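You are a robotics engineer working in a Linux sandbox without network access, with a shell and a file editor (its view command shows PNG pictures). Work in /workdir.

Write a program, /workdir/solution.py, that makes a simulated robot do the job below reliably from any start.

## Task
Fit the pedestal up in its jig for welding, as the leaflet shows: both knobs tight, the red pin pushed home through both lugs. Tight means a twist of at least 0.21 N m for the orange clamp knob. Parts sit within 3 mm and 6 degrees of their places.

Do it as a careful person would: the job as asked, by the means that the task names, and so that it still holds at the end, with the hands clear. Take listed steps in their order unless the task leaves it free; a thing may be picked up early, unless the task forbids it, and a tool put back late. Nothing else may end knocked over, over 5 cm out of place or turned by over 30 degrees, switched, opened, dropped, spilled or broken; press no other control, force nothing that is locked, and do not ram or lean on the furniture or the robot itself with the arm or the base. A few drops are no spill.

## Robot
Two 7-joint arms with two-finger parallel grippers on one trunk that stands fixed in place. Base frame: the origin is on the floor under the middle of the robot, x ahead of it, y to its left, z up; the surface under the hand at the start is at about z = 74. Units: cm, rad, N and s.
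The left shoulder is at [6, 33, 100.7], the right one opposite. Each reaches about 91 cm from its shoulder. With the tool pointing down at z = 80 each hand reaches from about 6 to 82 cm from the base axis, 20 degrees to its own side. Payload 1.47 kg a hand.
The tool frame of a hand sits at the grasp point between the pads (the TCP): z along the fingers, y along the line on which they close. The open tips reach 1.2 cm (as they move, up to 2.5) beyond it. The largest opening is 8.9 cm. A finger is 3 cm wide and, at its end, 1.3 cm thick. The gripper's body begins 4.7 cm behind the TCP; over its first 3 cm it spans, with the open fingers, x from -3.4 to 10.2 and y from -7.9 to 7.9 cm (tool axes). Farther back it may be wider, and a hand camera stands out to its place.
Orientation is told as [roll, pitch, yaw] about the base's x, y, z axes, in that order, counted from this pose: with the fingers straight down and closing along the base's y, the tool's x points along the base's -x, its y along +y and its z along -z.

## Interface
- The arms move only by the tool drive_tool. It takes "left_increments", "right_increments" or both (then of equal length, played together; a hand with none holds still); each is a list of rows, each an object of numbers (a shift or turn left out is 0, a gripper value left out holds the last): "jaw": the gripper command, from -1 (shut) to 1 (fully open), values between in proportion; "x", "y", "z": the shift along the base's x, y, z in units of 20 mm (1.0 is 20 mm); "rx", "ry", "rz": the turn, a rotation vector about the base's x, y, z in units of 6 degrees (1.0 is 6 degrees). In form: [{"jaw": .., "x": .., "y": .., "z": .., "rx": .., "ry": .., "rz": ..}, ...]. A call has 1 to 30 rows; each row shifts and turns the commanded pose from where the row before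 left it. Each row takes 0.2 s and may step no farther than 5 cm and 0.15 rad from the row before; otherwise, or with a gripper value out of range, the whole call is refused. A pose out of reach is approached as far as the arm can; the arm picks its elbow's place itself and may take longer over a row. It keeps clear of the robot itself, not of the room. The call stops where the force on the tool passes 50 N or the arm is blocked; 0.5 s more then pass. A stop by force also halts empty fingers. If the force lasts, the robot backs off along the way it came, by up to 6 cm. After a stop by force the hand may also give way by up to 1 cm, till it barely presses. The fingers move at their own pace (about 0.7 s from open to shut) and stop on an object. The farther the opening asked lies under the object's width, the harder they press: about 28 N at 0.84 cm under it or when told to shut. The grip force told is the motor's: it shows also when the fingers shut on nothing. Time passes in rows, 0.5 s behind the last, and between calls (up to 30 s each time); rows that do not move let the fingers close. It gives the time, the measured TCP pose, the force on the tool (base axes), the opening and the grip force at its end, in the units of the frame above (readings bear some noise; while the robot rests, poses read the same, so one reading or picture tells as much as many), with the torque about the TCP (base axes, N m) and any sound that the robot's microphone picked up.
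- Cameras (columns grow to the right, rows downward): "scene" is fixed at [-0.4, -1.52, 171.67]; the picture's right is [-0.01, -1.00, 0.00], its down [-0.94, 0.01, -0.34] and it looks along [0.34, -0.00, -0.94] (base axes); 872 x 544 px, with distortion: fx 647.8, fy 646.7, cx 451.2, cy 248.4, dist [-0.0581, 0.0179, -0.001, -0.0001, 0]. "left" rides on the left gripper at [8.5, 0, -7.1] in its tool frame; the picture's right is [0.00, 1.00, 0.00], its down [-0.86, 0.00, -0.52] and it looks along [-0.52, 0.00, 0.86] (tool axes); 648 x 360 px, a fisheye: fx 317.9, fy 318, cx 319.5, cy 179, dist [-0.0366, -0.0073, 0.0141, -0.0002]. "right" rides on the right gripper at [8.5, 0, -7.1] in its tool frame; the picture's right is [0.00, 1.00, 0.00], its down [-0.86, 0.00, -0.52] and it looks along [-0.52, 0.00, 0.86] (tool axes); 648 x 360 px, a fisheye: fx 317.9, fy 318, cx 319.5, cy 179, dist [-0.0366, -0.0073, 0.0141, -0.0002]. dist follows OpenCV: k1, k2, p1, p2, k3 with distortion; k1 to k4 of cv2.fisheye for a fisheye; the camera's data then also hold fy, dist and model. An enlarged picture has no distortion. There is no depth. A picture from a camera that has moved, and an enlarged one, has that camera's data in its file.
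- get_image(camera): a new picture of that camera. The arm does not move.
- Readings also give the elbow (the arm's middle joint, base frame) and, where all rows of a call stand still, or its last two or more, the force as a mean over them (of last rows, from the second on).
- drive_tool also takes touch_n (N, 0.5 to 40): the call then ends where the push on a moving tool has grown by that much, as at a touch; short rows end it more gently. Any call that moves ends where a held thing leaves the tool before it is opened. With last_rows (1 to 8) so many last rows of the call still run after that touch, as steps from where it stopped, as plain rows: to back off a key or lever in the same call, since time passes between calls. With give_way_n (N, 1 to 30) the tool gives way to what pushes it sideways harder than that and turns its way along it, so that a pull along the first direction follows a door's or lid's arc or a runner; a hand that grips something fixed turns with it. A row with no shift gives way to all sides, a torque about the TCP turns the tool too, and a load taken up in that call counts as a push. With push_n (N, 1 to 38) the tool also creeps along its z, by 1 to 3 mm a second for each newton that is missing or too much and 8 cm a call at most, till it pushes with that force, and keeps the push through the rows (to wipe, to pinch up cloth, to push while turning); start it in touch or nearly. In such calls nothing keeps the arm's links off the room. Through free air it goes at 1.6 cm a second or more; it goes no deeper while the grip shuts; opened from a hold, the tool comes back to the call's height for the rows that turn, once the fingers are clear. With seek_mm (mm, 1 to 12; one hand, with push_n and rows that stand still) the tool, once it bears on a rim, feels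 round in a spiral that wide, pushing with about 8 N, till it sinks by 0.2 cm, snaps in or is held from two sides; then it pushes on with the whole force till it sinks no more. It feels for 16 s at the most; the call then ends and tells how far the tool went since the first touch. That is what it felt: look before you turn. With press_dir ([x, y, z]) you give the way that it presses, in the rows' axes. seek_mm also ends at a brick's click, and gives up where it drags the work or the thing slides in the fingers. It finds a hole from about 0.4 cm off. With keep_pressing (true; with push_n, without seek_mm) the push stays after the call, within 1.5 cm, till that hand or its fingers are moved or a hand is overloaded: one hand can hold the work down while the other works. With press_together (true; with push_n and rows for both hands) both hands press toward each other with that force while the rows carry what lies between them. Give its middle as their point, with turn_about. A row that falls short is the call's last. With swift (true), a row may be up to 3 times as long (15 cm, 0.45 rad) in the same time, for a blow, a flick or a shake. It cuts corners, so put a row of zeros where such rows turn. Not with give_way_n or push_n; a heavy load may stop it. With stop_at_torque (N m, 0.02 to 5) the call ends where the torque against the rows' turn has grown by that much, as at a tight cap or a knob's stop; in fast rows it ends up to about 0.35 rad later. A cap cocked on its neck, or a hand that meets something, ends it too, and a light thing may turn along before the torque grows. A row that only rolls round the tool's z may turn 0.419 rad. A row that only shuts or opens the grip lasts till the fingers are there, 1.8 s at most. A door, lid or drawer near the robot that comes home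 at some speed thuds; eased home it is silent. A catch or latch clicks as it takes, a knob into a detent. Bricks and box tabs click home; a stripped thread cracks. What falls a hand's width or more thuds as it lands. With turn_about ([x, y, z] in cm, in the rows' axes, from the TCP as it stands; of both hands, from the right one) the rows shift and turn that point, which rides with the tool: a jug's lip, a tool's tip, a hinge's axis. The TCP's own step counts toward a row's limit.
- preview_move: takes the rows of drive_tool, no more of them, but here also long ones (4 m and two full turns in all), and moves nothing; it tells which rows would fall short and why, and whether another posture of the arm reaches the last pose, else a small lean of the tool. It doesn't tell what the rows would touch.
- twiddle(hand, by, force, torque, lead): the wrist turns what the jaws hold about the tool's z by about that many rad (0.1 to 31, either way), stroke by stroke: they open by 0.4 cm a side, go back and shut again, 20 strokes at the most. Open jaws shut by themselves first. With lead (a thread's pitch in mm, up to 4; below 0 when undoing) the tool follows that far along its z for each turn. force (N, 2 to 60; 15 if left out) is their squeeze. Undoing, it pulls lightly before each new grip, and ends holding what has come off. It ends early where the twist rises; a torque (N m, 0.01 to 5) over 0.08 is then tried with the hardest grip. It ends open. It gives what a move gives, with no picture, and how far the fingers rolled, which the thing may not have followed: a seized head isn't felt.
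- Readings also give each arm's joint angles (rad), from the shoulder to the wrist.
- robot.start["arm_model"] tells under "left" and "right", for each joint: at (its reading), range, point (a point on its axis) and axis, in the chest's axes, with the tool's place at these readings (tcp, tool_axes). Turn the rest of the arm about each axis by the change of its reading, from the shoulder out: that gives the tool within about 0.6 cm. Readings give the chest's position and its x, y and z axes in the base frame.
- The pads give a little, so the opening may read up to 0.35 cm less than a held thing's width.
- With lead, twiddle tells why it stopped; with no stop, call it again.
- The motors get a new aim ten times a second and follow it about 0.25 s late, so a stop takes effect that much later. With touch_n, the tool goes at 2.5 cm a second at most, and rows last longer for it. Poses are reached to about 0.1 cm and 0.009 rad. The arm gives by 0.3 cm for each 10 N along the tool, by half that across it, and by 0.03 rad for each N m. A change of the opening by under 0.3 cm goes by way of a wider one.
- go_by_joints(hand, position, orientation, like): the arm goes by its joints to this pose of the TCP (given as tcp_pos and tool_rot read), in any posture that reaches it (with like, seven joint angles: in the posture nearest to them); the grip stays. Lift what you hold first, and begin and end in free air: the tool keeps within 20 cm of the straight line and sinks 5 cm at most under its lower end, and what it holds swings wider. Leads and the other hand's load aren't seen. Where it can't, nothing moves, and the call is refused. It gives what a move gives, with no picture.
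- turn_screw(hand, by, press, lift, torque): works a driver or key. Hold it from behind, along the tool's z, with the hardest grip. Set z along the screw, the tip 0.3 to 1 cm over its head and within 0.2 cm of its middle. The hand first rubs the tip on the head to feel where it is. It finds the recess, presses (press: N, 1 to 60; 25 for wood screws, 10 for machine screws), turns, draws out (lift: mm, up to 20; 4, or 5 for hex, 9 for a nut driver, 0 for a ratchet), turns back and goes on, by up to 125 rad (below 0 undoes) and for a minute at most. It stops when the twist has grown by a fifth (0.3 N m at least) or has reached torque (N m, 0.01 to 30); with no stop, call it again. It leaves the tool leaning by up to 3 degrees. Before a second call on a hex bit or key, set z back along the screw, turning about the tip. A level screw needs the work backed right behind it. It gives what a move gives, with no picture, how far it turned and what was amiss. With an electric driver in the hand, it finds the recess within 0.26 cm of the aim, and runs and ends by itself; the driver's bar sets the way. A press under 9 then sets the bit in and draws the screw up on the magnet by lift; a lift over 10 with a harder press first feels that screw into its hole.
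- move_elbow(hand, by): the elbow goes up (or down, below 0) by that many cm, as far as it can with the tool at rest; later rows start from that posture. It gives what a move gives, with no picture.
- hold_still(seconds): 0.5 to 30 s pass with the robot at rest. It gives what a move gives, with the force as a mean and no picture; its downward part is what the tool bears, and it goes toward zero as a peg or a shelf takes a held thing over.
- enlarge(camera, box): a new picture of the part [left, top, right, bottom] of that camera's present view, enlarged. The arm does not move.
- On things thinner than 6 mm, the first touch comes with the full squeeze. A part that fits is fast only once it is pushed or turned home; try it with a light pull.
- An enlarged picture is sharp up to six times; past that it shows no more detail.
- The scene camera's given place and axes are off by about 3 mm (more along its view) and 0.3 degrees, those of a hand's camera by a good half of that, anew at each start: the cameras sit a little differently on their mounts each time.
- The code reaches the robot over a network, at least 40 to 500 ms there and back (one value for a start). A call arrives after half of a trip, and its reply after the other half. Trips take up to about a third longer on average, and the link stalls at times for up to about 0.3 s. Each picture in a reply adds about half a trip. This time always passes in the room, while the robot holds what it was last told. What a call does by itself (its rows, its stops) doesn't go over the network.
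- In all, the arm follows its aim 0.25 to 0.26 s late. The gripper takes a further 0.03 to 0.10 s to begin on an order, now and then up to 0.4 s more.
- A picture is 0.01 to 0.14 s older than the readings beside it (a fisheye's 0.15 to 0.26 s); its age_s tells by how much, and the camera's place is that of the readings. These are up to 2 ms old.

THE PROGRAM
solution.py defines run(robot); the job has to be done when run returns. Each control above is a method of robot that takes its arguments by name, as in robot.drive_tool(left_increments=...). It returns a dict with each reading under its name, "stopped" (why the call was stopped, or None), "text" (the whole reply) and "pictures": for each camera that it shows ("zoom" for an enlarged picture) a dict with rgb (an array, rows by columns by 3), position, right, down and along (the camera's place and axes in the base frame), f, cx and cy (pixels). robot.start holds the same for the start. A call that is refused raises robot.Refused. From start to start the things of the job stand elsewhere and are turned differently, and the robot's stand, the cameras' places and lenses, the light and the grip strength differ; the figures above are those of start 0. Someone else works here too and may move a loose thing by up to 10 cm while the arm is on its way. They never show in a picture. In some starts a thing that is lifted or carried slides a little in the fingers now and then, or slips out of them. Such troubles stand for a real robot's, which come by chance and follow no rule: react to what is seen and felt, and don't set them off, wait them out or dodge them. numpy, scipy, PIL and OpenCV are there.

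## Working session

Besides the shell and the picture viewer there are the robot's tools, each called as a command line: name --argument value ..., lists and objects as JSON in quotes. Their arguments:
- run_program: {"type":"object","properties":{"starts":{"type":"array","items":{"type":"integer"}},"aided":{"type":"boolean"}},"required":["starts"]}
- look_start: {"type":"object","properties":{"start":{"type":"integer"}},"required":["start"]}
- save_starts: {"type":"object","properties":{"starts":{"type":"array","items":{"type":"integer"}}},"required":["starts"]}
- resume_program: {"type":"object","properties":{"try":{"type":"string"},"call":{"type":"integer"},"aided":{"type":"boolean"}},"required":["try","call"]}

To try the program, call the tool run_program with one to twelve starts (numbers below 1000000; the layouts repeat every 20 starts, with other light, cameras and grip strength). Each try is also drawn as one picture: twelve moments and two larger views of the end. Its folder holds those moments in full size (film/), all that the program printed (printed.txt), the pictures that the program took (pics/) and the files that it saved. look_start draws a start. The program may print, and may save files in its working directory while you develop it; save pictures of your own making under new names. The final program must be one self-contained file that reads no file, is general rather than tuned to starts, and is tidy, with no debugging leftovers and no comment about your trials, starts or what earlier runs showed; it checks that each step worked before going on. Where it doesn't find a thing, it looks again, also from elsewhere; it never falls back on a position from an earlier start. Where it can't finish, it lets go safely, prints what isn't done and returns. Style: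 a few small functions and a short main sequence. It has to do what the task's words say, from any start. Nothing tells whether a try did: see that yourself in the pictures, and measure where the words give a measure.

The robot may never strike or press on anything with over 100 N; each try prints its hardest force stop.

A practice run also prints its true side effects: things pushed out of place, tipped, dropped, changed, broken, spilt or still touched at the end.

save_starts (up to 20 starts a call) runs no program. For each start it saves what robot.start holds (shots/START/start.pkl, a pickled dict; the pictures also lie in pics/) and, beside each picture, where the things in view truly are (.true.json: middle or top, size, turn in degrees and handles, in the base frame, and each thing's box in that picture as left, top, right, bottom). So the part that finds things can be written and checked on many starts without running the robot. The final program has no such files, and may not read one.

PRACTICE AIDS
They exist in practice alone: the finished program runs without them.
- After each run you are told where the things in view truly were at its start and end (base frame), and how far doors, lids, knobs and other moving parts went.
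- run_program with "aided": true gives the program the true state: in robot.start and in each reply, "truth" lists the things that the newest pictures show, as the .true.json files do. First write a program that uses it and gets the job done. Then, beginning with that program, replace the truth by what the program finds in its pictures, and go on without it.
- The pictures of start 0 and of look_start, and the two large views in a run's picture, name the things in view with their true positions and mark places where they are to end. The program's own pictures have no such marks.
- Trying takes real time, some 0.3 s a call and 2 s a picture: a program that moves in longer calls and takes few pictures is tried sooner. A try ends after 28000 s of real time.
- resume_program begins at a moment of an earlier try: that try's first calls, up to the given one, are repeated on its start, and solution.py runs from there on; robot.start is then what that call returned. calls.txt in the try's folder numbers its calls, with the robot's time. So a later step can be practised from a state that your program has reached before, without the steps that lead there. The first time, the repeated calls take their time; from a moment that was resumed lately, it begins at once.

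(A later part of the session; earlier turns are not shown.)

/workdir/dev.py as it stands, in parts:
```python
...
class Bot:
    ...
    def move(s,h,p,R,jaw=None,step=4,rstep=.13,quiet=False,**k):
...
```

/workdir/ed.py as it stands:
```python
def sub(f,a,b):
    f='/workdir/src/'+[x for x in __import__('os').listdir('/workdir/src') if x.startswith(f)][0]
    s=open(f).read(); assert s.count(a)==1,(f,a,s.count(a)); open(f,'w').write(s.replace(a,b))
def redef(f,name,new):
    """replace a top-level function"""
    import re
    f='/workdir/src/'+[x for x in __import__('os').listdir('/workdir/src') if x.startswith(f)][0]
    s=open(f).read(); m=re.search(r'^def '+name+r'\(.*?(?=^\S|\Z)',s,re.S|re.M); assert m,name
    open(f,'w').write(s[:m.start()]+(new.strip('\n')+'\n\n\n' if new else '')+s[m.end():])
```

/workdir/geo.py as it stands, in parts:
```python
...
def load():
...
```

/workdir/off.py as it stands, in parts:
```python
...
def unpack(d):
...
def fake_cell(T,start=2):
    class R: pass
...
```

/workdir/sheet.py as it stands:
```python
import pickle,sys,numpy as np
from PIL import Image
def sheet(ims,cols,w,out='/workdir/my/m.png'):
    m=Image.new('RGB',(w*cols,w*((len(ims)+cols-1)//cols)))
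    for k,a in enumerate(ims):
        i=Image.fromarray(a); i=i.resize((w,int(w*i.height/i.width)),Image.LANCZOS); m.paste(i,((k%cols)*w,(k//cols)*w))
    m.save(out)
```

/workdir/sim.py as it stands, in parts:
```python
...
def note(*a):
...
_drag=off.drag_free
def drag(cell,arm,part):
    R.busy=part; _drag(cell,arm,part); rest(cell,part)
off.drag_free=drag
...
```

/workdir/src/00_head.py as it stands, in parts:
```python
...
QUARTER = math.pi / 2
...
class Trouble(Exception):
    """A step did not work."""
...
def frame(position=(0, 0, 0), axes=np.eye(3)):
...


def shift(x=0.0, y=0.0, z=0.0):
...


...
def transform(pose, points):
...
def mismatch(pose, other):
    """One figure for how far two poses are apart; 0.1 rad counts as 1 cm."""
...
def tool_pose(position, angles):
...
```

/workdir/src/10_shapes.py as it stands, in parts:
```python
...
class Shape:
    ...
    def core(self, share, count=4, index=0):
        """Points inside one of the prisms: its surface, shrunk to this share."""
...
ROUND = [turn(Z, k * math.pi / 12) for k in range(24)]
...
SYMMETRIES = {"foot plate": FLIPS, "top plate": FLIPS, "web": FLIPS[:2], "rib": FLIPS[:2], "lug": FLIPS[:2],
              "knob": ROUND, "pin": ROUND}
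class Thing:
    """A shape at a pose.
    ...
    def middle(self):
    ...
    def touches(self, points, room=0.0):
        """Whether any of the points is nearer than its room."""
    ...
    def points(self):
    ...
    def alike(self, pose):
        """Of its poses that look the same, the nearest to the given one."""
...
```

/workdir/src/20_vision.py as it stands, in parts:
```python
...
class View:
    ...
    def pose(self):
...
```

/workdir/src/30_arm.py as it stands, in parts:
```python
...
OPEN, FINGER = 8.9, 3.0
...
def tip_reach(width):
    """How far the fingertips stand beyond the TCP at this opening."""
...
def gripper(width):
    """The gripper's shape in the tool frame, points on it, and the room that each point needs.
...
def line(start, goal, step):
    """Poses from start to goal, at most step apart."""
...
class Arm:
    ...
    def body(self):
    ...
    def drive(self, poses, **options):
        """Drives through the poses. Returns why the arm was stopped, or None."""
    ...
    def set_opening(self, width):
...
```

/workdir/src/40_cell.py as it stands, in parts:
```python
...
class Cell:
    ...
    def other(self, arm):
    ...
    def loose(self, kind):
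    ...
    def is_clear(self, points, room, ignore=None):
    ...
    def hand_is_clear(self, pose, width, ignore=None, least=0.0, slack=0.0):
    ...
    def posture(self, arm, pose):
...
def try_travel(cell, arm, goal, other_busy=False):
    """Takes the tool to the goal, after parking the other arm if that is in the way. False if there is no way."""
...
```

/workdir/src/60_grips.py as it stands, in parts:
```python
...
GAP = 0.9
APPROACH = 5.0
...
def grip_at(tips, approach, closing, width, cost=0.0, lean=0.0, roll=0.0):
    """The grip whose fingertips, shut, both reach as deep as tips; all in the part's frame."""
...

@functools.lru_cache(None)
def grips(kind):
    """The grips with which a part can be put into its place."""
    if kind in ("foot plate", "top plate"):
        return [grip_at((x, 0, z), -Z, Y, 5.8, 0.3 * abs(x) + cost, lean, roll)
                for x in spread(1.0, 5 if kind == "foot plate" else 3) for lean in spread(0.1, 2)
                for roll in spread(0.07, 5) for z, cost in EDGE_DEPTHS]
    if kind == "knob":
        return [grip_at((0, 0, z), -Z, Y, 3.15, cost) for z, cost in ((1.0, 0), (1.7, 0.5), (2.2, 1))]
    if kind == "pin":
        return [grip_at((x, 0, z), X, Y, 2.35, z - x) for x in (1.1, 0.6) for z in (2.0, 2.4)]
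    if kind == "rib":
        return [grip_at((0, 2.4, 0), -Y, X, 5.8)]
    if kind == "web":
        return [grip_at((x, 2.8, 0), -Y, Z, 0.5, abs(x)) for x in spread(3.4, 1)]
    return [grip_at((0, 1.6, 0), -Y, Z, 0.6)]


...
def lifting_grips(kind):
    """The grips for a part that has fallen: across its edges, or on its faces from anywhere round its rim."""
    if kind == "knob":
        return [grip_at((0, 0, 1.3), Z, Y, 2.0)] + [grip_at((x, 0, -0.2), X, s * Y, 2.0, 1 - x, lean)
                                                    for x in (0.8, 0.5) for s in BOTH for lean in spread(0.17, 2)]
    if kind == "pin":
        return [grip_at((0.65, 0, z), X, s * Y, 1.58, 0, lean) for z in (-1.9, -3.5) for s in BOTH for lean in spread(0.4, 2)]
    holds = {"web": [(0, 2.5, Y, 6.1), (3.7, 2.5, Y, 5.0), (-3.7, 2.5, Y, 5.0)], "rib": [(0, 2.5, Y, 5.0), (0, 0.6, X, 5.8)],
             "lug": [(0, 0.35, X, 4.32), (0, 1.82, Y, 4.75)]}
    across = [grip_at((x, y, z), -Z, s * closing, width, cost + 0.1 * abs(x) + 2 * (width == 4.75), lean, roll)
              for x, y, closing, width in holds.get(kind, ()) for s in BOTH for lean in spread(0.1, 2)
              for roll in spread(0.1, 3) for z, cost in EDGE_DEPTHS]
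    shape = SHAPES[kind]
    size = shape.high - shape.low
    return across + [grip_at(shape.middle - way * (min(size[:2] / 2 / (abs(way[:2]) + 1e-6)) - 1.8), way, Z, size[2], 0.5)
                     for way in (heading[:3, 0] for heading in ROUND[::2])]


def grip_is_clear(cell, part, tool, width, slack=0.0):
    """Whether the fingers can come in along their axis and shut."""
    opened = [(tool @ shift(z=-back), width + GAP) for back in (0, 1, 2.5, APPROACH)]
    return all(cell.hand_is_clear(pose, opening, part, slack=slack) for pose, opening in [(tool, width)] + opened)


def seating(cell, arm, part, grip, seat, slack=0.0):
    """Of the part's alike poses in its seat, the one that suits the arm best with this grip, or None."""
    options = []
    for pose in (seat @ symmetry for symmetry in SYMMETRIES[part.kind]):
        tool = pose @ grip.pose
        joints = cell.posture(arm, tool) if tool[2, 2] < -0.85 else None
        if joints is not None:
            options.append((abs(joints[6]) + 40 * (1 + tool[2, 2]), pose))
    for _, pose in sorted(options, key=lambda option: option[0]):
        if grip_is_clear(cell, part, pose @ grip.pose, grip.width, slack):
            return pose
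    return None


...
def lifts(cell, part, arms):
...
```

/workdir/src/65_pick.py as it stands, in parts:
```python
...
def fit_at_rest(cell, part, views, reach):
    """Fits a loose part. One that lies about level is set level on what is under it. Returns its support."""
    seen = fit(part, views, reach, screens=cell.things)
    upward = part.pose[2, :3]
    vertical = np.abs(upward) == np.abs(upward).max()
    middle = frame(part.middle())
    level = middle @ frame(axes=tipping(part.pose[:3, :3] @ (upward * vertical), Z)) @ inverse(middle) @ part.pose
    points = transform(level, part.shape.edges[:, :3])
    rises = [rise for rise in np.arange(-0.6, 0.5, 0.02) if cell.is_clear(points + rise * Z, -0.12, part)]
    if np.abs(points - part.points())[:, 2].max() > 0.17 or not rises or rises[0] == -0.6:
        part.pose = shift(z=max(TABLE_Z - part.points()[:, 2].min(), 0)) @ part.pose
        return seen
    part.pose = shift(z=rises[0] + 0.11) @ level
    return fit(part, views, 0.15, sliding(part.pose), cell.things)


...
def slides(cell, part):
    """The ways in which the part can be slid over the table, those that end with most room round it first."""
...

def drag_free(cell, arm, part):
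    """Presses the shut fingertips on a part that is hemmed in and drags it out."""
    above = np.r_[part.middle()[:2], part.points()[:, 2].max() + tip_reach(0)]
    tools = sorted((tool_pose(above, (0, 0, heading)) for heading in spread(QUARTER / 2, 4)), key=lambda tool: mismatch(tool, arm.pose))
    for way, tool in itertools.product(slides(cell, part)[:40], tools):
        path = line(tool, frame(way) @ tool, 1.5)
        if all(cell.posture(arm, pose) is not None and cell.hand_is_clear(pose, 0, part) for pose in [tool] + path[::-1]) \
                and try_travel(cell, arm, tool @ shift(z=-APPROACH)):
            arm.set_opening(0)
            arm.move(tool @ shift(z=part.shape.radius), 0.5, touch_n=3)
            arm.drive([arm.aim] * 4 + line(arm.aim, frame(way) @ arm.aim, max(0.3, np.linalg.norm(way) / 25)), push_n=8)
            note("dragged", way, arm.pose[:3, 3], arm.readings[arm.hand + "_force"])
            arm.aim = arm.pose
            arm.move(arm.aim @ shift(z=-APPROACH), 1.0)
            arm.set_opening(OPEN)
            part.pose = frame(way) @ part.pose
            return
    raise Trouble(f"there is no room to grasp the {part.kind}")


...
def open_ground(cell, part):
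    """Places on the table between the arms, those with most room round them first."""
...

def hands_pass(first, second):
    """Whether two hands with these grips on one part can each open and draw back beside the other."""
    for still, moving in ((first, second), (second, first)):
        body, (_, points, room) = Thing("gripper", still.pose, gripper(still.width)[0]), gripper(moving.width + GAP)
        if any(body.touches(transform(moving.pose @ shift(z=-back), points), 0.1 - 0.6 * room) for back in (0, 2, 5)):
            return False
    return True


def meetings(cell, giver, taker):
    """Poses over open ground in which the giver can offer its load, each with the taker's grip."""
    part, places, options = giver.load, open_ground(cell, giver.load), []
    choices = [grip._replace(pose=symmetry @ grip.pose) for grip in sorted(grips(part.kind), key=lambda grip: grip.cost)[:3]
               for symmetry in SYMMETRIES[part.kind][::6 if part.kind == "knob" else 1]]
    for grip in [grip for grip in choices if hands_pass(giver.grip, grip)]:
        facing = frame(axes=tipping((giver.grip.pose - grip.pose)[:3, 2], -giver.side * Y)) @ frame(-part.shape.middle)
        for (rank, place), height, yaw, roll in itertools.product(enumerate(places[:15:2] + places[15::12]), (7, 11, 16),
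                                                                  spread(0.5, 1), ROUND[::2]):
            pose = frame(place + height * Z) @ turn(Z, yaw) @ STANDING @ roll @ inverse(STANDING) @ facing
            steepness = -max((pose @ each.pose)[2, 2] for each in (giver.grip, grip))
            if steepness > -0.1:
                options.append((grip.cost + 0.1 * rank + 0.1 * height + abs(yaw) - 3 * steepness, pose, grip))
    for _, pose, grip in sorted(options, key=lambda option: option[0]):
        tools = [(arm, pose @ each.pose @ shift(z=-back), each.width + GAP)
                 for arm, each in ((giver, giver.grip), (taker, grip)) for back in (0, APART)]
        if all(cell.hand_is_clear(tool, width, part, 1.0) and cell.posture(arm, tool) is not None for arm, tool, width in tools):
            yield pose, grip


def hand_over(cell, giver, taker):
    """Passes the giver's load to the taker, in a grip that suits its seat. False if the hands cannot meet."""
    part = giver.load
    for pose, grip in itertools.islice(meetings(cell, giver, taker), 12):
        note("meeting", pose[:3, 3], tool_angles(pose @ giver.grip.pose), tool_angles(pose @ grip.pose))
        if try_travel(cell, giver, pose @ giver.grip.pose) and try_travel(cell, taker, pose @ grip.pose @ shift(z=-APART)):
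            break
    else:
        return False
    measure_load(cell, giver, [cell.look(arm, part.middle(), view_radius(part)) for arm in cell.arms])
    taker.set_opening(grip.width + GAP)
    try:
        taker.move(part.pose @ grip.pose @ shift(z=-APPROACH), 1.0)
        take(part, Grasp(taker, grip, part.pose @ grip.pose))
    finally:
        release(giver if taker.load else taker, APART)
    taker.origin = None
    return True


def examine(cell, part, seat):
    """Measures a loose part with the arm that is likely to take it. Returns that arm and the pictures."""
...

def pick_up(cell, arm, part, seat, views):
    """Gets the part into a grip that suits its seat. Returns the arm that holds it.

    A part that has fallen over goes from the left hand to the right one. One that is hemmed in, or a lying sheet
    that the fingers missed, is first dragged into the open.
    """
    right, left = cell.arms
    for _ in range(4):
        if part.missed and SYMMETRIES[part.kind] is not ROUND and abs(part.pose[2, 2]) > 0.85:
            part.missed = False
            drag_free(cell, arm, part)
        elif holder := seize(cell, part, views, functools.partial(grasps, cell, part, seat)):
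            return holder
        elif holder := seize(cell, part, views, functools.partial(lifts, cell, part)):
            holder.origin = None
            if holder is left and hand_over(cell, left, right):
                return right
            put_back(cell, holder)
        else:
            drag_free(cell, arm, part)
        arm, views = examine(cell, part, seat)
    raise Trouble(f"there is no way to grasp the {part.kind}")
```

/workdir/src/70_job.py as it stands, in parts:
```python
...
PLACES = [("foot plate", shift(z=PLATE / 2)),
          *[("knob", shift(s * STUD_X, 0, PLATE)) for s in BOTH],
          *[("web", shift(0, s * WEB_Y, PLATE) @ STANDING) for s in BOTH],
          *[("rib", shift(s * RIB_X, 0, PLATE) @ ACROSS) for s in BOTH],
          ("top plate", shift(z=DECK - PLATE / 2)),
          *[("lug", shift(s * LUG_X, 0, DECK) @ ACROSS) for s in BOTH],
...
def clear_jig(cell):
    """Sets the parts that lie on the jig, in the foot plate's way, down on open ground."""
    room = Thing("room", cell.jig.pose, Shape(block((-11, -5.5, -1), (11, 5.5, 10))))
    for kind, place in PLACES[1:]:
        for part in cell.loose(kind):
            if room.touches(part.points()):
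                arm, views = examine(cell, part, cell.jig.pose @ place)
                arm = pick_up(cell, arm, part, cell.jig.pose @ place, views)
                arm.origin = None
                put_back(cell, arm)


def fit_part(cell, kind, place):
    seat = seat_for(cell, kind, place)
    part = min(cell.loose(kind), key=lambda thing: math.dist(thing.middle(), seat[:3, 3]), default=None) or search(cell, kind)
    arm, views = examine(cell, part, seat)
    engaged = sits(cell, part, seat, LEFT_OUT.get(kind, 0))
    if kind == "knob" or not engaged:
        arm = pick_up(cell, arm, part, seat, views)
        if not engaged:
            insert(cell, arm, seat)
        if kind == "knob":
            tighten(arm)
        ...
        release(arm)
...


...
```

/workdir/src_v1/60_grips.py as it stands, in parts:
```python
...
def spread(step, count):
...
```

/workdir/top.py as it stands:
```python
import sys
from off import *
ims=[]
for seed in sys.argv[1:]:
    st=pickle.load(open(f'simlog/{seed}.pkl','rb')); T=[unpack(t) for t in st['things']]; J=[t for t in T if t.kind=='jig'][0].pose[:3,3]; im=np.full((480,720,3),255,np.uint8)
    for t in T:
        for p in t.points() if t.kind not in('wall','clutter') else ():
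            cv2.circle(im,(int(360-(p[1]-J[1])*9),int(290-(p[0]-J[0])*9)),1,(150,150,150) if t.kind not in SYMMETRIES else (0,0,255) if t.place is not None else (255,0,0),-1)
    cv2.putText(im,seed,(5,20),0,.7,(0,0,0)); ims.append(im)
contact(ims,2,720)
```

```bash
cd /workdir && cat > /tmp/e.py <<'EOF'
from ed import *
sub('65','''    rises = [rise for rise in np.arange(-0.6, 0.5, 0.02) if cell.is_clear(points + rise * Z, -0.12, part)]
    if np.abs(points - part.points())[:, 2].max() > 0.17 or not rises or rises[0] == -0.6:
''','''    sunk = next((rise for rise in np.arange(0.5, -0.6, -0.02) if not cell.is_clear(points + rise * Z, -0.12, part)), 1)
    if np.abs(points - part.points())[:, 2].max() > 0.17 or sunk >= 0.5:
''')
sub('65','shift(z=rises[0] + 0.11) @ level','shift(z=sunk + 0.13) @ level')
redef('65','hands_pass','')
sub('60','''@functools.lru_cache(None)
def lifting_grips(kind):
''','''def hands_pass(first, second):
    """Whether two hands with these grips on one part can each open and draw back beside the other."""
    for still, moving in ((first, second), (second, first)):
        body, (_, points, room) = Thing("gripper", still.pose, gripper(still.width)[0]), gripper(moving.width + GAP)
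        if any(body.touches(transform(moving.pose @ shift(z=-back), points), 0.1 - 0.6 * room) for back in (0, 2, 5)):
            return False
    return True


def takeovers(kind, held):
    """The grips with which the other hand can take over a part that is held with this one."""
    choices = (grip._replace(pose=symmetry @ grip.pose) for grip in sorted(grips(kind), key=lambda grip: grip.cost)[:4]
               for symmetry in SYMMETRIES[kind][::3 if SYMMETRIES[kind] is ROUND else 1])
    return (grip for grip in choices if hands_pass(held, grip))


def odd_grips(kind):
''')
sub('60','''def grip_is_clear(''','''@functools.lru_cache(None)
def lifting_grips(kind):
    """The odd grips, at a higher cost where they leave the other hand no room."""
    return [grip._replace(cost=grip.cost + 3 * (not any(takeovers(kind, grip)))) for grip in odd_grips(kind)]


def grip_is_clear(''')
sub('65','''def meetings(cell, giver, taker):
    """Poses over open ground in which the giver can offer its load, each with the taker's grip."""
    part, places, options = giver.load, open_ground(cell, giver.load), []
    choices = [grip._replace(pose=symmetry @ grip.pose) for grip in sorted(grips(part.kind), key=lambda grip: grip.cost)[:3]
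               for symmetry in SYMMETRIES[part.kind][::6 if part.kind == "knob" else 1]]
    for grip in [grip for grip in choices if hands_pass(giver.grip, grip)]:
''','''def meetings(cell, giver, taker, seat):
    """Poses over open ground in which the giver can offer its load, each with the taker's grip."""
    part, places, options = giver.load, open_ground(cell, giver.load), []
    for grip in (grip for grip in takeovers(part.kind, giver.grip) if seating(cell, taker, part, grip, seat) is not None):
''')
sub('65','def hand_over(cell, giver, taker):','def hand_over(cell, giver, taker, seat):')
sub('65','meetings(cell, giver, taker), 12)','meetings(cell, giver, taker, seat), 12)')
sub('65','''            if holder is left and hand_over(cell, left, right):
                return right
''','''            if hand_over(cell, holder, cell.other(holder), seat):
                return cell.other(holder)
''')
sub('65','''    right, left = cell.arms
    for _ in range(4):''','''    for _ in range(4):''')
sub('65','A part that has fallen over goes from the left hand to the right one. One that is hemmed in, or a lying sheet\n    that the fingers missed, is first dragged into the open.','A part that has fallen over goes from one hand to the other. One that is hemmed in, or a lying sheet that the\n    fingers missed, is first dragged into the open.')
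EOF
PYTHONPATH=. python3 /tmp/e.py; python3 - <<'EOF'
from off import *
for k in ('knob','pin','web','rib','lug','top plate'):
    t=time.time(); L=lifting_grips(k); O=odd_grips(k); ok=[a.cost==b.cost for a,b in zip(L,O)]
    print(k,len(L),sum(ok),'%.1fs'%(time.time()-t), ''.join('01'[o] for o in ok) if len(L)<30 else ''.join('01'[o] for o in ok[-12:])+' '+str([sum(ok[i:i+175]) for i in range(0,len(ok)-12,175)]))
EOF
```

```text
knob 21 19 0.5s 101111111101111111111
pin 20 18 0.5s 01111111101111111111
web 1062 959 17.0s 111111110001 [125, 125, 175, 175, 175, 175]
rib 712 523 7.5s 011111000000 [129, 129, 130, 130]
lug 712 192 2.9s 001110000000 [129, 60, 0, 0]
top plate 12 6 0.6s 110001110001
```

```bash
cd /workdir && (nohup sh -c 'python3 sim.py list 24,43 0.05; python3 sim.py 44 70 0.07' > /tmp/a.txt 2>&1 &); (nohup python3 sim.py 70 98 0.07 > /tmp/b.txt 2>&1 &); sleep 575
```

```text
(no output)
```

```bash
sleep 575
```

```text
(no output)
```

```bash
sleep 560; cd /workdir; cat > sum.sh <<'EOF'
cat /tmp/a.txt /tmp/b.txt | awk '/^[0-9]/{n++; if(prev!="") ; hold=$0; shown=0; if($3=="FAIL"){print; shown=1}; next} {if(!shown){print hold; shown=1}; print} END{print n " runs"}' | cut -c1-${1:-140}
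EOF
sh sum.sh
```

```text
24 029_start14 FAIL 43s 384 drops 1 drags 0 REPEATS 
      DROP knob [ 39.47 -34.84  75.48] [-0.87 -0.36  0.34] 
      PUT knob [30.93 -6.   75.58] 
      SETBACK there is no way to grasp the knob pick_up<fit_part<assemble
47 030_start30 FAIL 161s 128 drops 0 drags 0 REPEATS 
      SETBACK there is no room to grasp the knob drag_free<drag<pick_up<fit_part<assemble
48 030_start35 FAIL 98s 518 drops 2 drags 1 REPEATS 
      DROP lug [30.5   0.86 75.22] [-0.5  -0.1  -0.86] 
      PUT lug [ 29.   -21.13  74.3 ] 
      DROP lug [40.46 -5.73 77.46] [ 0.82 -0.57 -0.  ] 
      SETBACK there is no room to grasp the lug drag_free<drag<pick_up<fit_part<assemble
49 030_start36 FAIL 51s 416 drops 2 drags 1 REPEATS 
      DROP foot plate [47.34 -9.67 75.9 ] [-0.09 -0.26 -0.96] 
      DROP knob [ 35.98 -24.6   76.4 ] [-0.99 -0.16  0.01] 
      PUT knob [30.93 -9.   75.58] 
      SETBACK there is no way to grasp the knob pick_up<fit_part<assemble 
      PUT knob [31.   -9.07 75.58]
55 032_start100 FAIL 52s 165 drops 1 drags 0 REPEATS 
      DROP foot plate [36.57  6.95 78.26] [-0.31  0.26  0.92] 
      SETBACK there is no room to grasp the knob drag_free<drag<pick_up<fit_part<assemble
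59 032_start106 FAIL 120s 532 drops 3 drags 2 REPEATS 
      PUT knob [31.  -3.  75.6] 
      DROP foot plate [43.43 11.61 74.7 ] [-0.  0. -1.] 
      DROP foot plate [ 44.03 -13.86  75.7 ] [-0.  0. -1.] 
      DROP knob [33.71 -4.29 75.47] [-0.93 -0.13  0.34] 
      PUT knob [30.93 -3.   75.58] 
      SETBACK there is no way to grasp the knob pick_up<fit_part<assemble 
      PUT knob [31.   -3.07 75.58]
62 029_start12 FAIL 40s 406 drops 1 drags 0 REPEATS 
      PUT knob [36.  -9.  75.6] 
      DROP knob [ 33.67 -21.52  75.47] [-0.87  0.35  0.34] 
      PUT knob [ 35.93 -27.    75.58] 
      SETBACK there is no way to grasp the knob pick_up<fit_part<assemble
63 029_start13 FAIL 61s 383 drops 1 drags 1 REPEATS 
      DROP knob [ 52.28 -22.76  76.85] [-0.95 -0.09  0.31] 
      PUT knob [35.93 -9.   75.58] 
      PUT knob [36.   -9.07 75.58] 
      SETBACK there is no way to grasp the knob pick_up<fit_part<assemble
64 029_start14 FAIL 56s 516 drops 3 drags 1 REPEATS 
      DROP foot plate [35.08 16.33 75.7 ] [-0.  0. -1.] 
      DROP knob [50.89 -9.89 75.48] [-0.93 -0.13  0.34] 
      PUT knob [30.93 -6.   75.58] 
      SETBACK there is no way to grasp the knob pick_up<fit_part<assemble 
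      DROP knob [29.65 -0.08 75.48] [-0.87  0.36  0.34]
65 029_start7 ok 116s 785 drops 3 drags 3 
      DROP knob [ 55.12 -41.25  75.6 ] [-0.  0. -1.] 
      DROP web [66.17  1.15 75.94] [-0.1   0.51 -0.85] 
      SETBACK there is no room to grasp the web drag_free<drag<pick_up<fit_part<assemble 
      DROP web [51.5  -0.76 75.99] [-0.02  0.5   0.87] 
      PUT web [36.22 -3.   74.25]
73 031_start118 FAIL 49s 389 drops 1 drags 0 REPEATS 
      DROP knob [ 40.12 -29.38  77.15] [-0.78 -0.17  0.6 ] 
      PUT knob [ 31.23 -12.    75.58] 
      PUT knob [ 31.3  -12.07  75.58] 
      SETBACK there is no way to grasp the knob pick_up<fit_part<assemble
75 032_start100 ok 50s 558 drops 1 drags 0 
      DROP knob [ 44.08 -36.08  75.6 ] [-0.  0. -1.] 
      HIT link right wall release<hand_over<pick_up<fit_part<assemble<run 
      HIT link right wall set_opening<release<hand_over<pick_up<fit_part<ass
76 032_start102 FAIL 169s 175 drops 1 drags 0 TIMEOUT  
      DROP knob [ 29.01 -20.73  75.6 ] [0. 0. 1.] 
      SETBACK there is no room to grasp the knob drag_free<drag<pick_up<fit_part<assemble
83 029_start13 FAIL 65s 480 drops 2 drags 0 REPEATS 
      PUT top plate [36.   -9.01 74.3 ] 
      DROP knob [ 41.92 -25.19  77.  ] [-0.  0. -1.] 
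      DROP knob [ 49.65 -30.45  76.5 ] [-0.99 -0.01  0.15] 
      PUT knob [ 35.93 -21.    75.58] 
      SETBACK there is no way to grasp the knob pick_up<fit_part<assemble
87 030_start30 FAIL 105s 558 drops 3 drags 0 REPEATS 
      PUT top plate [ 31.   -21.01  74.3 ] 
      DROP foot plate [ 40.92 -22.01  78.02] [-0.21  0.12  0.97] 
      DROP knob [ 32.79 -13.4   75.48] [-0.87 -0.36  0.34] 
      PUT knob [30.93 -9.   75.58] 
      DROP knob [29.74 -8.24 75.48] [-0.87 -0.36  0.34] 
      PUT knob [31.   -9.07 75.58] 
      SETBACK there is no way to grasp the knob pick_up<fit_part<assemble
92 031_start116 ok 61s 667 drops 3 drags 0 
      DROP foot plate [ 34.22 -16.76  75.26] [0.04 0.19 0.98] 
      DROP rib [ 54.09 -32.24  76.37] [-0.76 -0.   -0.65] 
      HIT reach right [ 53.04 -32.23  91.83] [-0.03 -0.17  0.    2.71 -0.25 -0.05  0.23] try_travel<hand_over<pick_up<fit_part 
      DROP rib [ 36.44 -11.27  75.7 ] [-0.45 -0.07 -0.89] 
      HIT reach left [ 31.94   3.75 104.71] [ 0.51 -0.58  0.    2.54  0.88  1.01 -3.02] try_travel<go_to_view<watch<hover<inse
93 031_start118 FAIL 53s 422 drops 1 drags 0 REPEATS 
      DROP lug [ 37.81 -20.34  77.73] [-0.    0.94  0.35] 
      SETBACK there is no room to grasp the lug drag_free<drag<pick_up<fit_part<assemble
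95 032_start100 ok 74s 563 drops 1 drags 0 
      DROP knob [ 44.08 -31.56  75.6 ] [-0.  0. -1.] 
      HIT link right wall release<hand_over<pick_up<fit_part<assemble<run 
      HIT link right wall set_opening<release<hand_over<pick_up<fit_part<ass
52 runs
```

```bash
cd /workdir && pkill -f sim.py; grep -v "^sits\|^in hand\|^down\|^shut\|^lowered\|^placed\|^insp\|^twid\|^over" simlog/62.txt | awk '/DROP/{d=1} /SETBACK there/{c++} d&&c<1' | cut -c1-130 | uniq -c -w12 | sed -n '8,18p'; cat > t38.py <<'EOF'
import sys
from off import *
from collections import Counter
st=pickle.load(open(f'simlog/{sys.argv[1]}.pkl','rb')); T=[unpack(t) for t in st['things']]; cell=fake_cell(T); cell.corner=st['corner']
kind=sys.argv[2]; part=[t for t in cell.loose(kind) if abs(t.pose[2,2])<.9 or kind!='knob'][0]; seat=cell.jig.pose@[p for k,p in PLACES if k==kind][0]
L=list(itertools.islice(lifts(cell,part,cell.arms),8)); print(part.middle(),[(g.arm.hand,round(g.grip.cost,2)) for g in L])
for g in L[:2]:
    g.arm.load,g.arm.grip=part,g.grip; tk=list(takeovers(kind,g.grip)); o=cell.other(g.arm)
    print(g.grip.pose.round(2)[:3], len(tk),[seating(cell,o,part,k,seat) is not None for k in tk][:5])
    t=time.time(); print(len(list(itertools.islice(meetings(cell,g.arm,o,seat),3))),time.time()-t); g.arm.load=None
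EOF
python3 t38.py 62 knob; python3 top.py 47 48 55 76 93 65
```

```text
      2 travel left [ 33.76 -23.27  81.89] [1.09 0.77 0.   1.35 0.08 1.12 2.23] 81.9 @1201
      1 grasp left 1.52 [-0.11746916354321461, 0.007863815476833552, -1.9669812208174713]
      1 travel left [ 34.94 -27.    79.88] [1.02 1.08 0.   0.86 0.29 1.39 0.94] 81.8 @1202
      1 PUT knob [ 35.93 -27.    75.58]
      2 travel left [ 32.12 -31.    90.77] [ 1.21  1.02  0.    0.66 -0.09  1.51 -1.1 ] 90.8 @1203
      1 located knob [ 35.93 -27.    75.47] 0.8
      2 travel left [ 34.45 -27.97  81.88] [ 1.15  1.02  0.    0.9  -0.05  1.34  1.28] 81.9 @1204
      1 grasp left 1.52 [-0.12329240123062443, 0.00757561988750334, -3.0287645869823474]
      1 travel left [ 34.94 -27.    79.88] [1.02 1.08 0.   0.86 0.29 1.39 0.94] 81.8 @1205
      1 PUT knob [ 35.93 -27.    75.58]
      2 travel left [ 32.12 -31.    90.77] [ 1.21  1.02  0.    0.66 -0.09  1.51 -1.1 ] 90.8 @1205
[ 35.928 -27.     75.474] [('left', 1.52), ('left', 1.52), ('left', 1.52), ('left', 1.52), ('left', 1.52), ('left', 1.52), ('left', 1.52), ('left', 1.52)]
[[-0.33  0.    0.94 -1.89]
 [ 0.    1.    0.    0.  ]
 [-0.94  0.   -0.33  0.65]] 2 [True, True]
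3 1.3426158428192139
[[-0.33  0.    0.94 -1.89]
 [ 0.    1.    0.    0.  ]
 [-0.94  0.   -0.33  0.65]] 2 [True, True]
3 1.151845932006836
```

View /workdir/my/m.png

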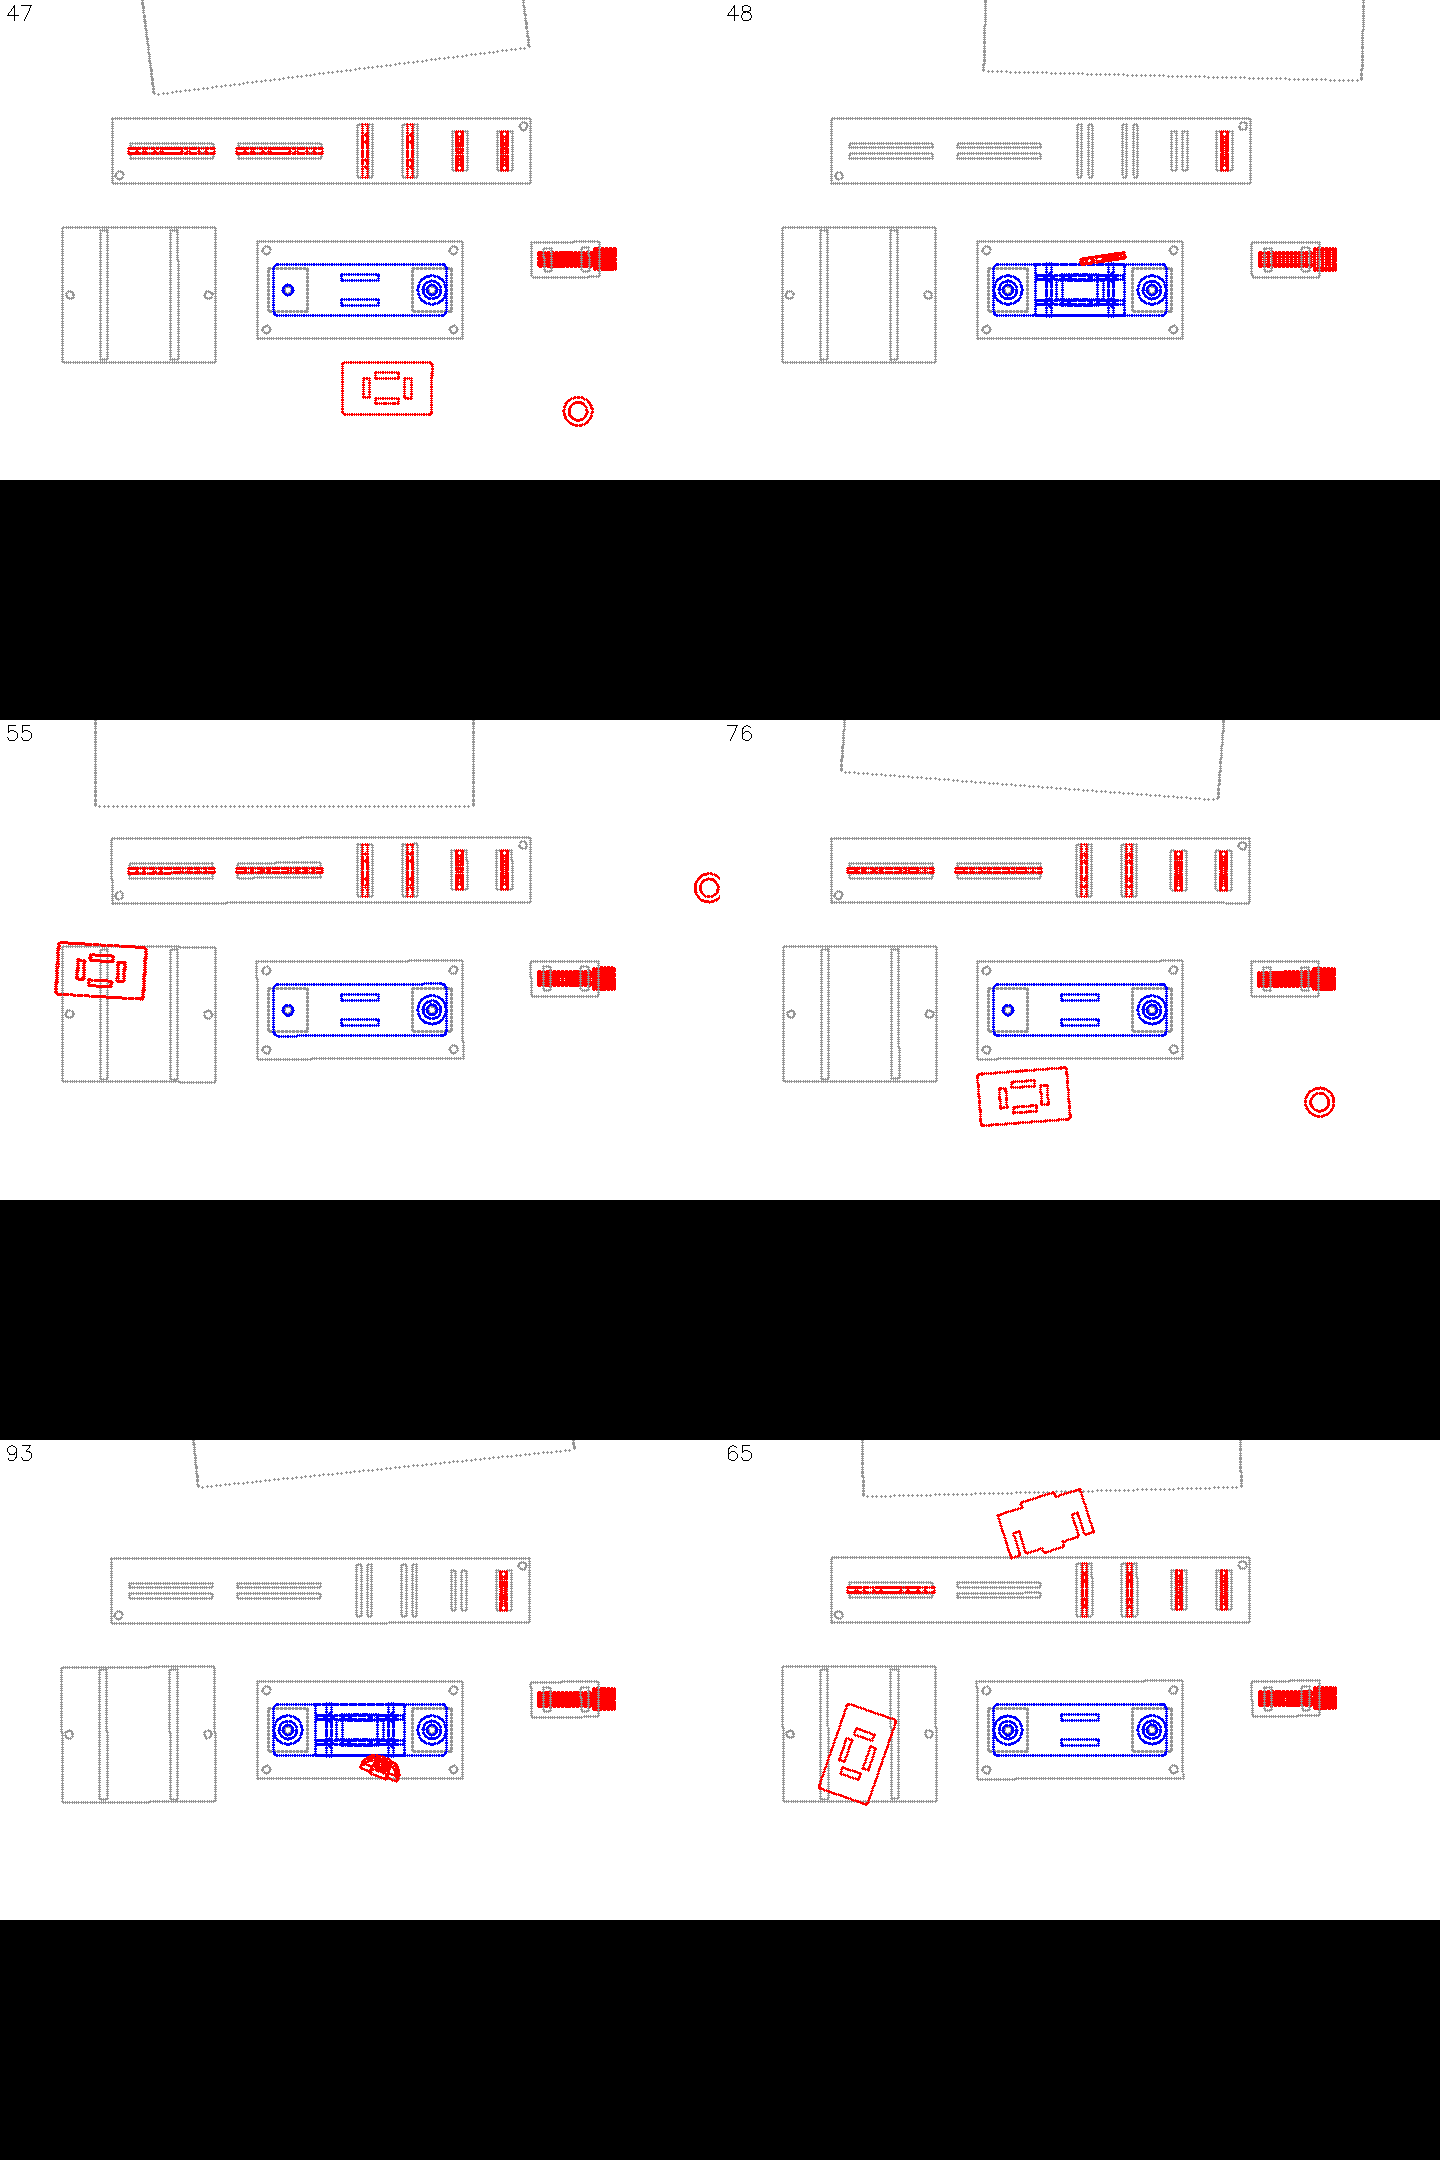

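```bash
cd /workdir && cat > /tmp/e.py <<'EOF'
from ed import *
import re
s=open('src/60_grips.py').read()
a=s.index('    """The grips for a part that has fallen'); b=s.index('    if kind == "pin":\n        return [grip_at((0.65')
s=s[:a]+'''    """The grips for a part that has fallen or is hard to reach. A sheet is taken across its edges, or on its faces
    from anywhere round its rim."""
    if kind == "knob":
        ends = [grip_at((0, 0, z), way, Y, width, 0, lean) for z, way, width in ((1.3, Z, 2.0), (1.2, -Z, 3.15))
                for lean in spread(0.25, 2)]
        return ends + [grip_at((x, 0, z), X, s * Y, 2.0, 1 - x - z, lean) for x in (0.8, 0.5) for z in (-0.3, -0.7)
                       for s in BOTH for lean in spread(0.17, 2)]
'''+s[b:]
s=s.replace('''    return [grip._replace(cost=grip.cost + 3 * (not any(takeovers(kind, grip)))) for grip in odd_grips(kind)]
''','''    return [grip if any(takeovers(kind, grip._replace(pose=grip.pose @ shift(z=0.25)))) else grip._replace(cost=grip.cost + 3)
            for grip in odd_grips(kind)]
''')
open('src/60_grips.py','w').write(s)
redef('65','drag_free','''def pressings(cell, arm, part):
    """Free poses of the tool with its shut fingertips on the middle of the part, the upright ones first."""
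    points = transform(part.pose, part.shape.core(0.9, 8))
    aside = np.linalg.norm((points - part.middle())[:, :2], axis=1)
    top = np.r_[part.middle()[:2], points[aside < aside.min() + 1.2, 2].max()]
    tools = [tool_pose(top, (roll, pitch, heading)) @ shift(z=-tip_reach(0)) for heading in spread(QUARTER / 2, 4)
             for roll, pitch in ((0, 0), (0.5, 0), (-0.5, 0), (0, 0.5), (0, -0.5))]
    return sorted((tool for tool in tools if can_press(cell, arm, part, tool)),
                  key=lambda tool: mismatch(tool, arm.pose) + 400 * tool[2, 2])


def can_press(cell, arm, part, tool):
    return cell.hand_is_clear(shift(z=0.6 * (tool[2, 2] > -0.95)) @ tool, 0, part) and cell.posture(arm, tool) is not None


def drag_free(cell, part):
    """Presses the shut fingertips on a part that is hemmed in and drags it out."""
    ways = slides(cell, part)[:40]
    for arm in sorted(cell.arms, key=lambda arm: np.linalg.norm(arm.pose[:3, 3] - part.middle())):
        for tool, way in itertools.product(pressings(cell, arm, part), ways):
            if all(can_press(cell, arm, part, pose) for pose in line(tool, frame(way) @ tool, 1.5)[::-1]):
                if try_travel(cell, arm, shift(z=APPROACH) @ tool):
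                    return drag(arm, part, tool, way)
    raise Trouble(f"there is no room to grasp the {part.kind}")


def drag(arm, part, tool, way):
    arm.set_opening(0)
    arm.move(shift(z=-1) @ tool, 0.5, touch_n=3)
    path = line(arm.aim, frame(way) @ arm.aim, max(0.3, np.linalg.norm(way) / 25))
    arm.drive([arm.aim] * 4 + path, push_n=8, press_dir=[0, 0, -1])
    note("dragged", way, arm.pose[:3, 3], arm.readings[arm.hand + "_force"])
    arm.aim = arm.pose
    arm.move(shift(z=APPROACH) @ arm.aim, 1.0)
    arm.set_opening(OPEN)
    part.pose = frame(way) @ part.pose
''')
s=open('src/65_pick.py').read()
s=s.replace('drag_free(cell, arm, part)','drag_free(cell, part)').replace('def pick_up(cell, arm, part, seat, views):','def pick_up(cell, part, seat, views):').replace('        arm, views = examine(cell, part, seat)\n    raise','        _, views = examine(cell, part, seat)\n    raise')
s=s.replace('''        if all(cell.hand_is_clear(tool, width, part, 1.0) and cell.posture(arm, tool) is not None for arm, tool, width in tools):
            yield pose, grip
''','''        if all(cell.hand_is_clear(tool, width, part, 1.0) and cell.posture(arm, tool) is not None for arm, tool, width in tools):
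            swivels = [cell.posture(arm, tool)[2] for arm, tool, _ in tools]
            if swivels[::2] == swivels[1::2]:
                yield pose, grip
''')
open('src/65_pick.py','w').write(s)
sub('70','''                arm, views = examine(cell, part, cell.jig.pose @ place)
                arm = pick_up(cell, arm, part, cell.jig.pose @ place, views)
''','''                _, views = examine(cell, part, cell.jig.pose @ place)
                arm = pick_up(cell, part, cell.jig.pose @ place, views)
''')
sub('70','arm = pick_up(cell, arm, part, seat, views)','arm = pick_up(cell, part, seat, views)')
s=open('sim.py').read()
s=s.replace("def drag(cell,arm,part):\n    R.busy=part; _drag(cell,arm,part)","def drag(cell,part):\n    R.busy=part; _drag(cell,part)")
open('sim.py','w').write(s)
EOF
PYTHONPATH=. python3 /tmp/e.py; (timeout 560 python3 sim.py list 24,47,48,49,55,59,62 0.07 > /tmp/a.txt 2>&1 & timeout 560 python3 sim.py list 93,76,65,73,75,83,63 0.07 > /tmp/b.txt 2>&1; wait); sh sum.sh
```

```text
48 030_start35 FAIL 85s 519 drops 2 drags 1 REPEATS 
      DROP lug [30.5   0.86 75.22] [-0.5  -0.1  -0.86] 
      PUT lug [ 29.   -21.13  74.3 ] 
      DROP lug [40.46 -5.73 77.46] [ 0.82 -0.57 -0.  ] 
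      SETBACK there is no room to grasp the lug drag_free<drag<pick_up<fit_part<assemble
55 032_start100 FAIL 120s 800 drops 3 drags 0 REPEATS 
      DROP foot plate [36.57  6.95 78.26] [-0.31  0.26  0.92] 
      PUT knob [ 26.5 -21.   75.6] 
      DROP web [48.66  9.6  75.68] [ 0.25 -0.09  0.96] 
      DROP lug [43.23 -3.34 75.32] [-0.46  0.04 -0.89] 
      PUT lug [26.5  -0.13 74.3 ] 
      SETBACK there is no way to grasp the lug pick_up<fit_part<assemble
83 029_start13 ok 81s 777 drops 3 drags 0 
      PUT top plate [36.   -9.01 74.3 ] 
      DROP knob [ 41.92 -25.19  77.  ] [-0.  0. -1.] 
      DROP knob [ 49.65 -30.45  76.5 ] [-0.99 -0.01  0.15] 
      SETBACK the left arm finds no free way travel<hover<insert<fit_part<assemble 
      PUT knob [ 36.  -21.   75.6] 
      DROP pin [ 42.14 -21.74  77.49] [ 0.43 -0.85  0.32]
12 runs
```

```bash
cd /workdir && cat /tmp/a.txt /tmp/b.txt | grep "^[0-9]" | cut -c1-60; python3 t38.py 55 lug; grep -v "^sits\|^in hand\|^down\|^shut\|^lowered\|^placed\|^insp\|^twid\|^over" simlog/55.txt | awk '/DROP lug/{d=1} /SETBACK there/{c++} d&&c<1' | cut -c1-130 | uniq -c -w12 | sed -n '6,20p';  grep -B6 -A3 "SETBACK the left" simlog/83.txt | cut -c1-140; python3 - <<'EOF'
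from off import *
st=pickle.load(open('simlog/48.pkl','rb')); T=[unpack(t) for t in st['things']]; cell=fake_cell(T); cell.corner=st['corner']
p=min(cell.loose('lug'),key=lambda t:t.middle()[0]); print(p.pose.round(2),p.points().min(0),p.points().max(0),len(slides(cell,p)),[len(pressings(cell,a,p)) for a in cell.arms])
EOF
```

```text
24 029_start14 ok 75s 635 drops 2 drags 0
47 030_start30 ok 90s 639 drops 2 drags 1
48 030_start35 FAIL 85s 519 drops 2 drags 1 REPEATS 
49 030_start36 ok 53s 609 drops 2 drags 1
55 032_start100 FAIL 120s 800 drops 3 drags 0 REPEATS 
59 032_start106 ok 127s 700 drops 3 drags 2
93 031_start118 ok 73s 642 drops 2 drags 1
76 032_start102 ok 120s 576 drops 1 drags 1
65 029_start7 ok 109s 771 drops 3 drags 3
73 031_start118 ok 38s 559 drops 1 drags 0
75 032_start100 ok 52s 557 drops 1 drags 0
83 029_start13 ok 81s 777 drops 3 drags 0 
[ 52.534 -19.053  76.773] [('left', 3.5), ('left', 3.5), ('left', 3.5), ('left', 3.5), ('left', 3.5), ('left', 3.5), ('left', 3.5), ('left', 3.5)]
[[ 1.    0.   -0.    0.  ]
 [-0.    0.   -1.    4.88]
 [ 0.    1.    0.    0.  ]] 0 []
0 0.24431753158569336
[[ 1.    0.   -0.    0.  ]
 [-0.    0.   -1.    4.88]
 [ 0.    1.    0.    0.  ]] 0 []
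0 0.29532647132873535
      1 travel left [27.72  4.8  96.47] [ 0.95 -0.64  0.    2.73 -0.13  0.72 -2.8 ] 96.5 @368
      1 travel right [ 42. -34. 114.] [-0.03 -0.37  0.    1.91  0.    1.6  -0.03] 114.0 @369
      3 travel left [42.13  2.75 98.96] [ 0.65 -0.    0.    1.98  0.11  1.17  1.45] 99.0 @369
      1 located lug [43.23 -3.34 75.32] 0.8
      2 travel left [46.4  -3.17 81.48] [0.61 0.71 0.   1.46 0.29 1.36 0.45] 81.5 @370
      1 grasp left 5.2 [0.04654250014516207, -0.4737875529488075, 3.091890641056401]
      1 travel left [26.5  -0.14 78.79] [ 1.02  0.08  0.    2.54 -0.    0.52 -2.12] 86.9 @372
      1 PUT lug [26.5  -0.13 74.3 ]
      2 travel left [25.32  5.22 89.61] [ 0.94 -0.42  0.    2.69  0.06  0.78  2.7 ] 89.6 @374
      1 located lug [26.5  -0.13 74.31] 0.8
      2 travel left [26.5  -0.14 81.37] [ 1.02  0.01  0.    2.53 -0.    0.6  -2.12] 81.4 @374
      1 grasp left 5.4 [0.0, -1.2246467991473532e-16, 0.0]
      1 travel left [26.5  -0.14 78.79] [ 1.02  0.09  0.    2.54 -0.    0.52 -2.12] 81.3 @376
      1 PUT lug [26.5  -0.13 74.3 ]
      2 travel left [25.32  5.22 89.61] [ 0.94 -0.42  0.    2.69  0.06  0.78  2.7 ] 89.6 @378
in hand knob [0. 0. 0. 0. 0. 0.] 0.8
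grasp left 1.0 [0.11226715889631807, -0.6124244519469096, -1.6355154390914588]
down [ 0.   0.   0.1 -0.   0.   0. ]
shut 3.15 [ 0.   0.   0.1 -0.   0.   0. ]
travel right [ 42.  -48.5 114. ] [-0.41 -0.26  0.    1.82  0.    1.59 -0.41] 114.0 @436
no route left [ 46.97 -26.04  87.41] @436
SETBACK the left arm finds no free way travel<hover<insert<fit_part<assemble
travel left [ 36.   -21.    81.06] [ 1.06  0.67  0.    1.56 -0.    0.92  1.06] 84.1 @436
PUT knob [ 36.  -21.   75.6]
travel left [ 42.  50. 114.] [-0.44 -0.24  0.    1.8  -0.    1.59 -0.44] 114.0 @437
[[ 0.09  0.12  0.99 40.24]
 [-0.56 -0.81  0.15 -4.24]
 [ 0.82 -0.57 -0.   78.5 ]
 [ 0.    0.    0.    1.  ]] [39.761 -7.994 75.4  ] [41.094 -3.016 80.275] 238 [0, 0]
```

```bash
cd /workdir && cat > /tmp/e.py <<'EOF'
from ed import *
sub('65','''        if points[:, 0].min() > cell.corner[0] + 1.5 and cell.is_clear(points + 1.1 * Z, 1.0, part) \\
                and grip_is_clear(''','''        if points[:, 0].min() > cell.corner[0] + 1.5 and mismatch(part.alike(pose), pose) > 2 \\
                and cell.is_clear(points + 1.1 * Z, 1.0, part) and grip_is_clear(''')
sub('60','''        if grip_is_clear(cell, part, pose @ grip.pose, grip.width, slack):
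''','''        if grip_is_clear(cell, part, pose @ grip.pose, grip.width, slack) \\
                and cell.posture(arm, shift(z=2 * APPROACH) @ pose @ grip.pose) is not None:
''')
EOF
PYTHONPATH=. python3 /tmp/e.py; (nohup sh -c 'python3 sim.py list 55,83,87,64,95 0.07; python3 sim.py 100 130 0.07' > /tmp/a.txt 2>&1 &); (nohup python3 sim.py 130 170 0.07 > /tmp/b.txt 2>&1 &); cat e_drop.py; sleep 560
```

```text
_swing = Arm.swing
_D = {"done": set(), "rng": np.random.default_rng(OPTIONS.get("seed", 0))}
def _drop_swing(self, goal, joints):
    key = len(_S["cell"].fitted())
    if self.load and key not in _D["done"] and np.linalg.norm((goal - self.pose)[:2, 3]) > 5:
        _D["done"].add(key)
        f = _D["rng"].uniform(0.05, 0.8); j, j2 = (self.joints + g * (joints - self.joints) for g in (f, f + 0.2))
        _swing(self, self.tool_at(j), j)
        poses = [self.aim] + line(self.aim, self.tool_at(j2), 1.5)
        rows = [dict(zip(("x", "y", "z", "rx", "ry", "rz"), np.r_[(b - a)[:3, 3] / 2, rotation_vector(b[:3, :3] @ a[:3, :3].T) / math.radians(6)].tolist())) for a, b in zip(poses, poses[1:])]
        rows[len(rows) // 3]["jaw"] = min(2 * (self.grip.width + 1.5) / OPEN - 1, 1.0)
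        self.call("drive_tool", **{self.hand + "_increments": rows}); self.aim = self.pose
        part, self.load = self.load, None; part.pose = self.pose @ inverse(self.grip.pose)
        note("DROP", part.kind, round(f, 2), part.middle())
        raise Lost(part, "dropped on purpose")
    return _swing(self, goal, joints)
Arm.swing = _drop_swing
MAX_SETBACKS = OPTIONS.get("setbacks", 14)
```

```bash
sleep 575
```

```text
(no output)
```

```bash
sleep 575
```

```text
(no output)
```

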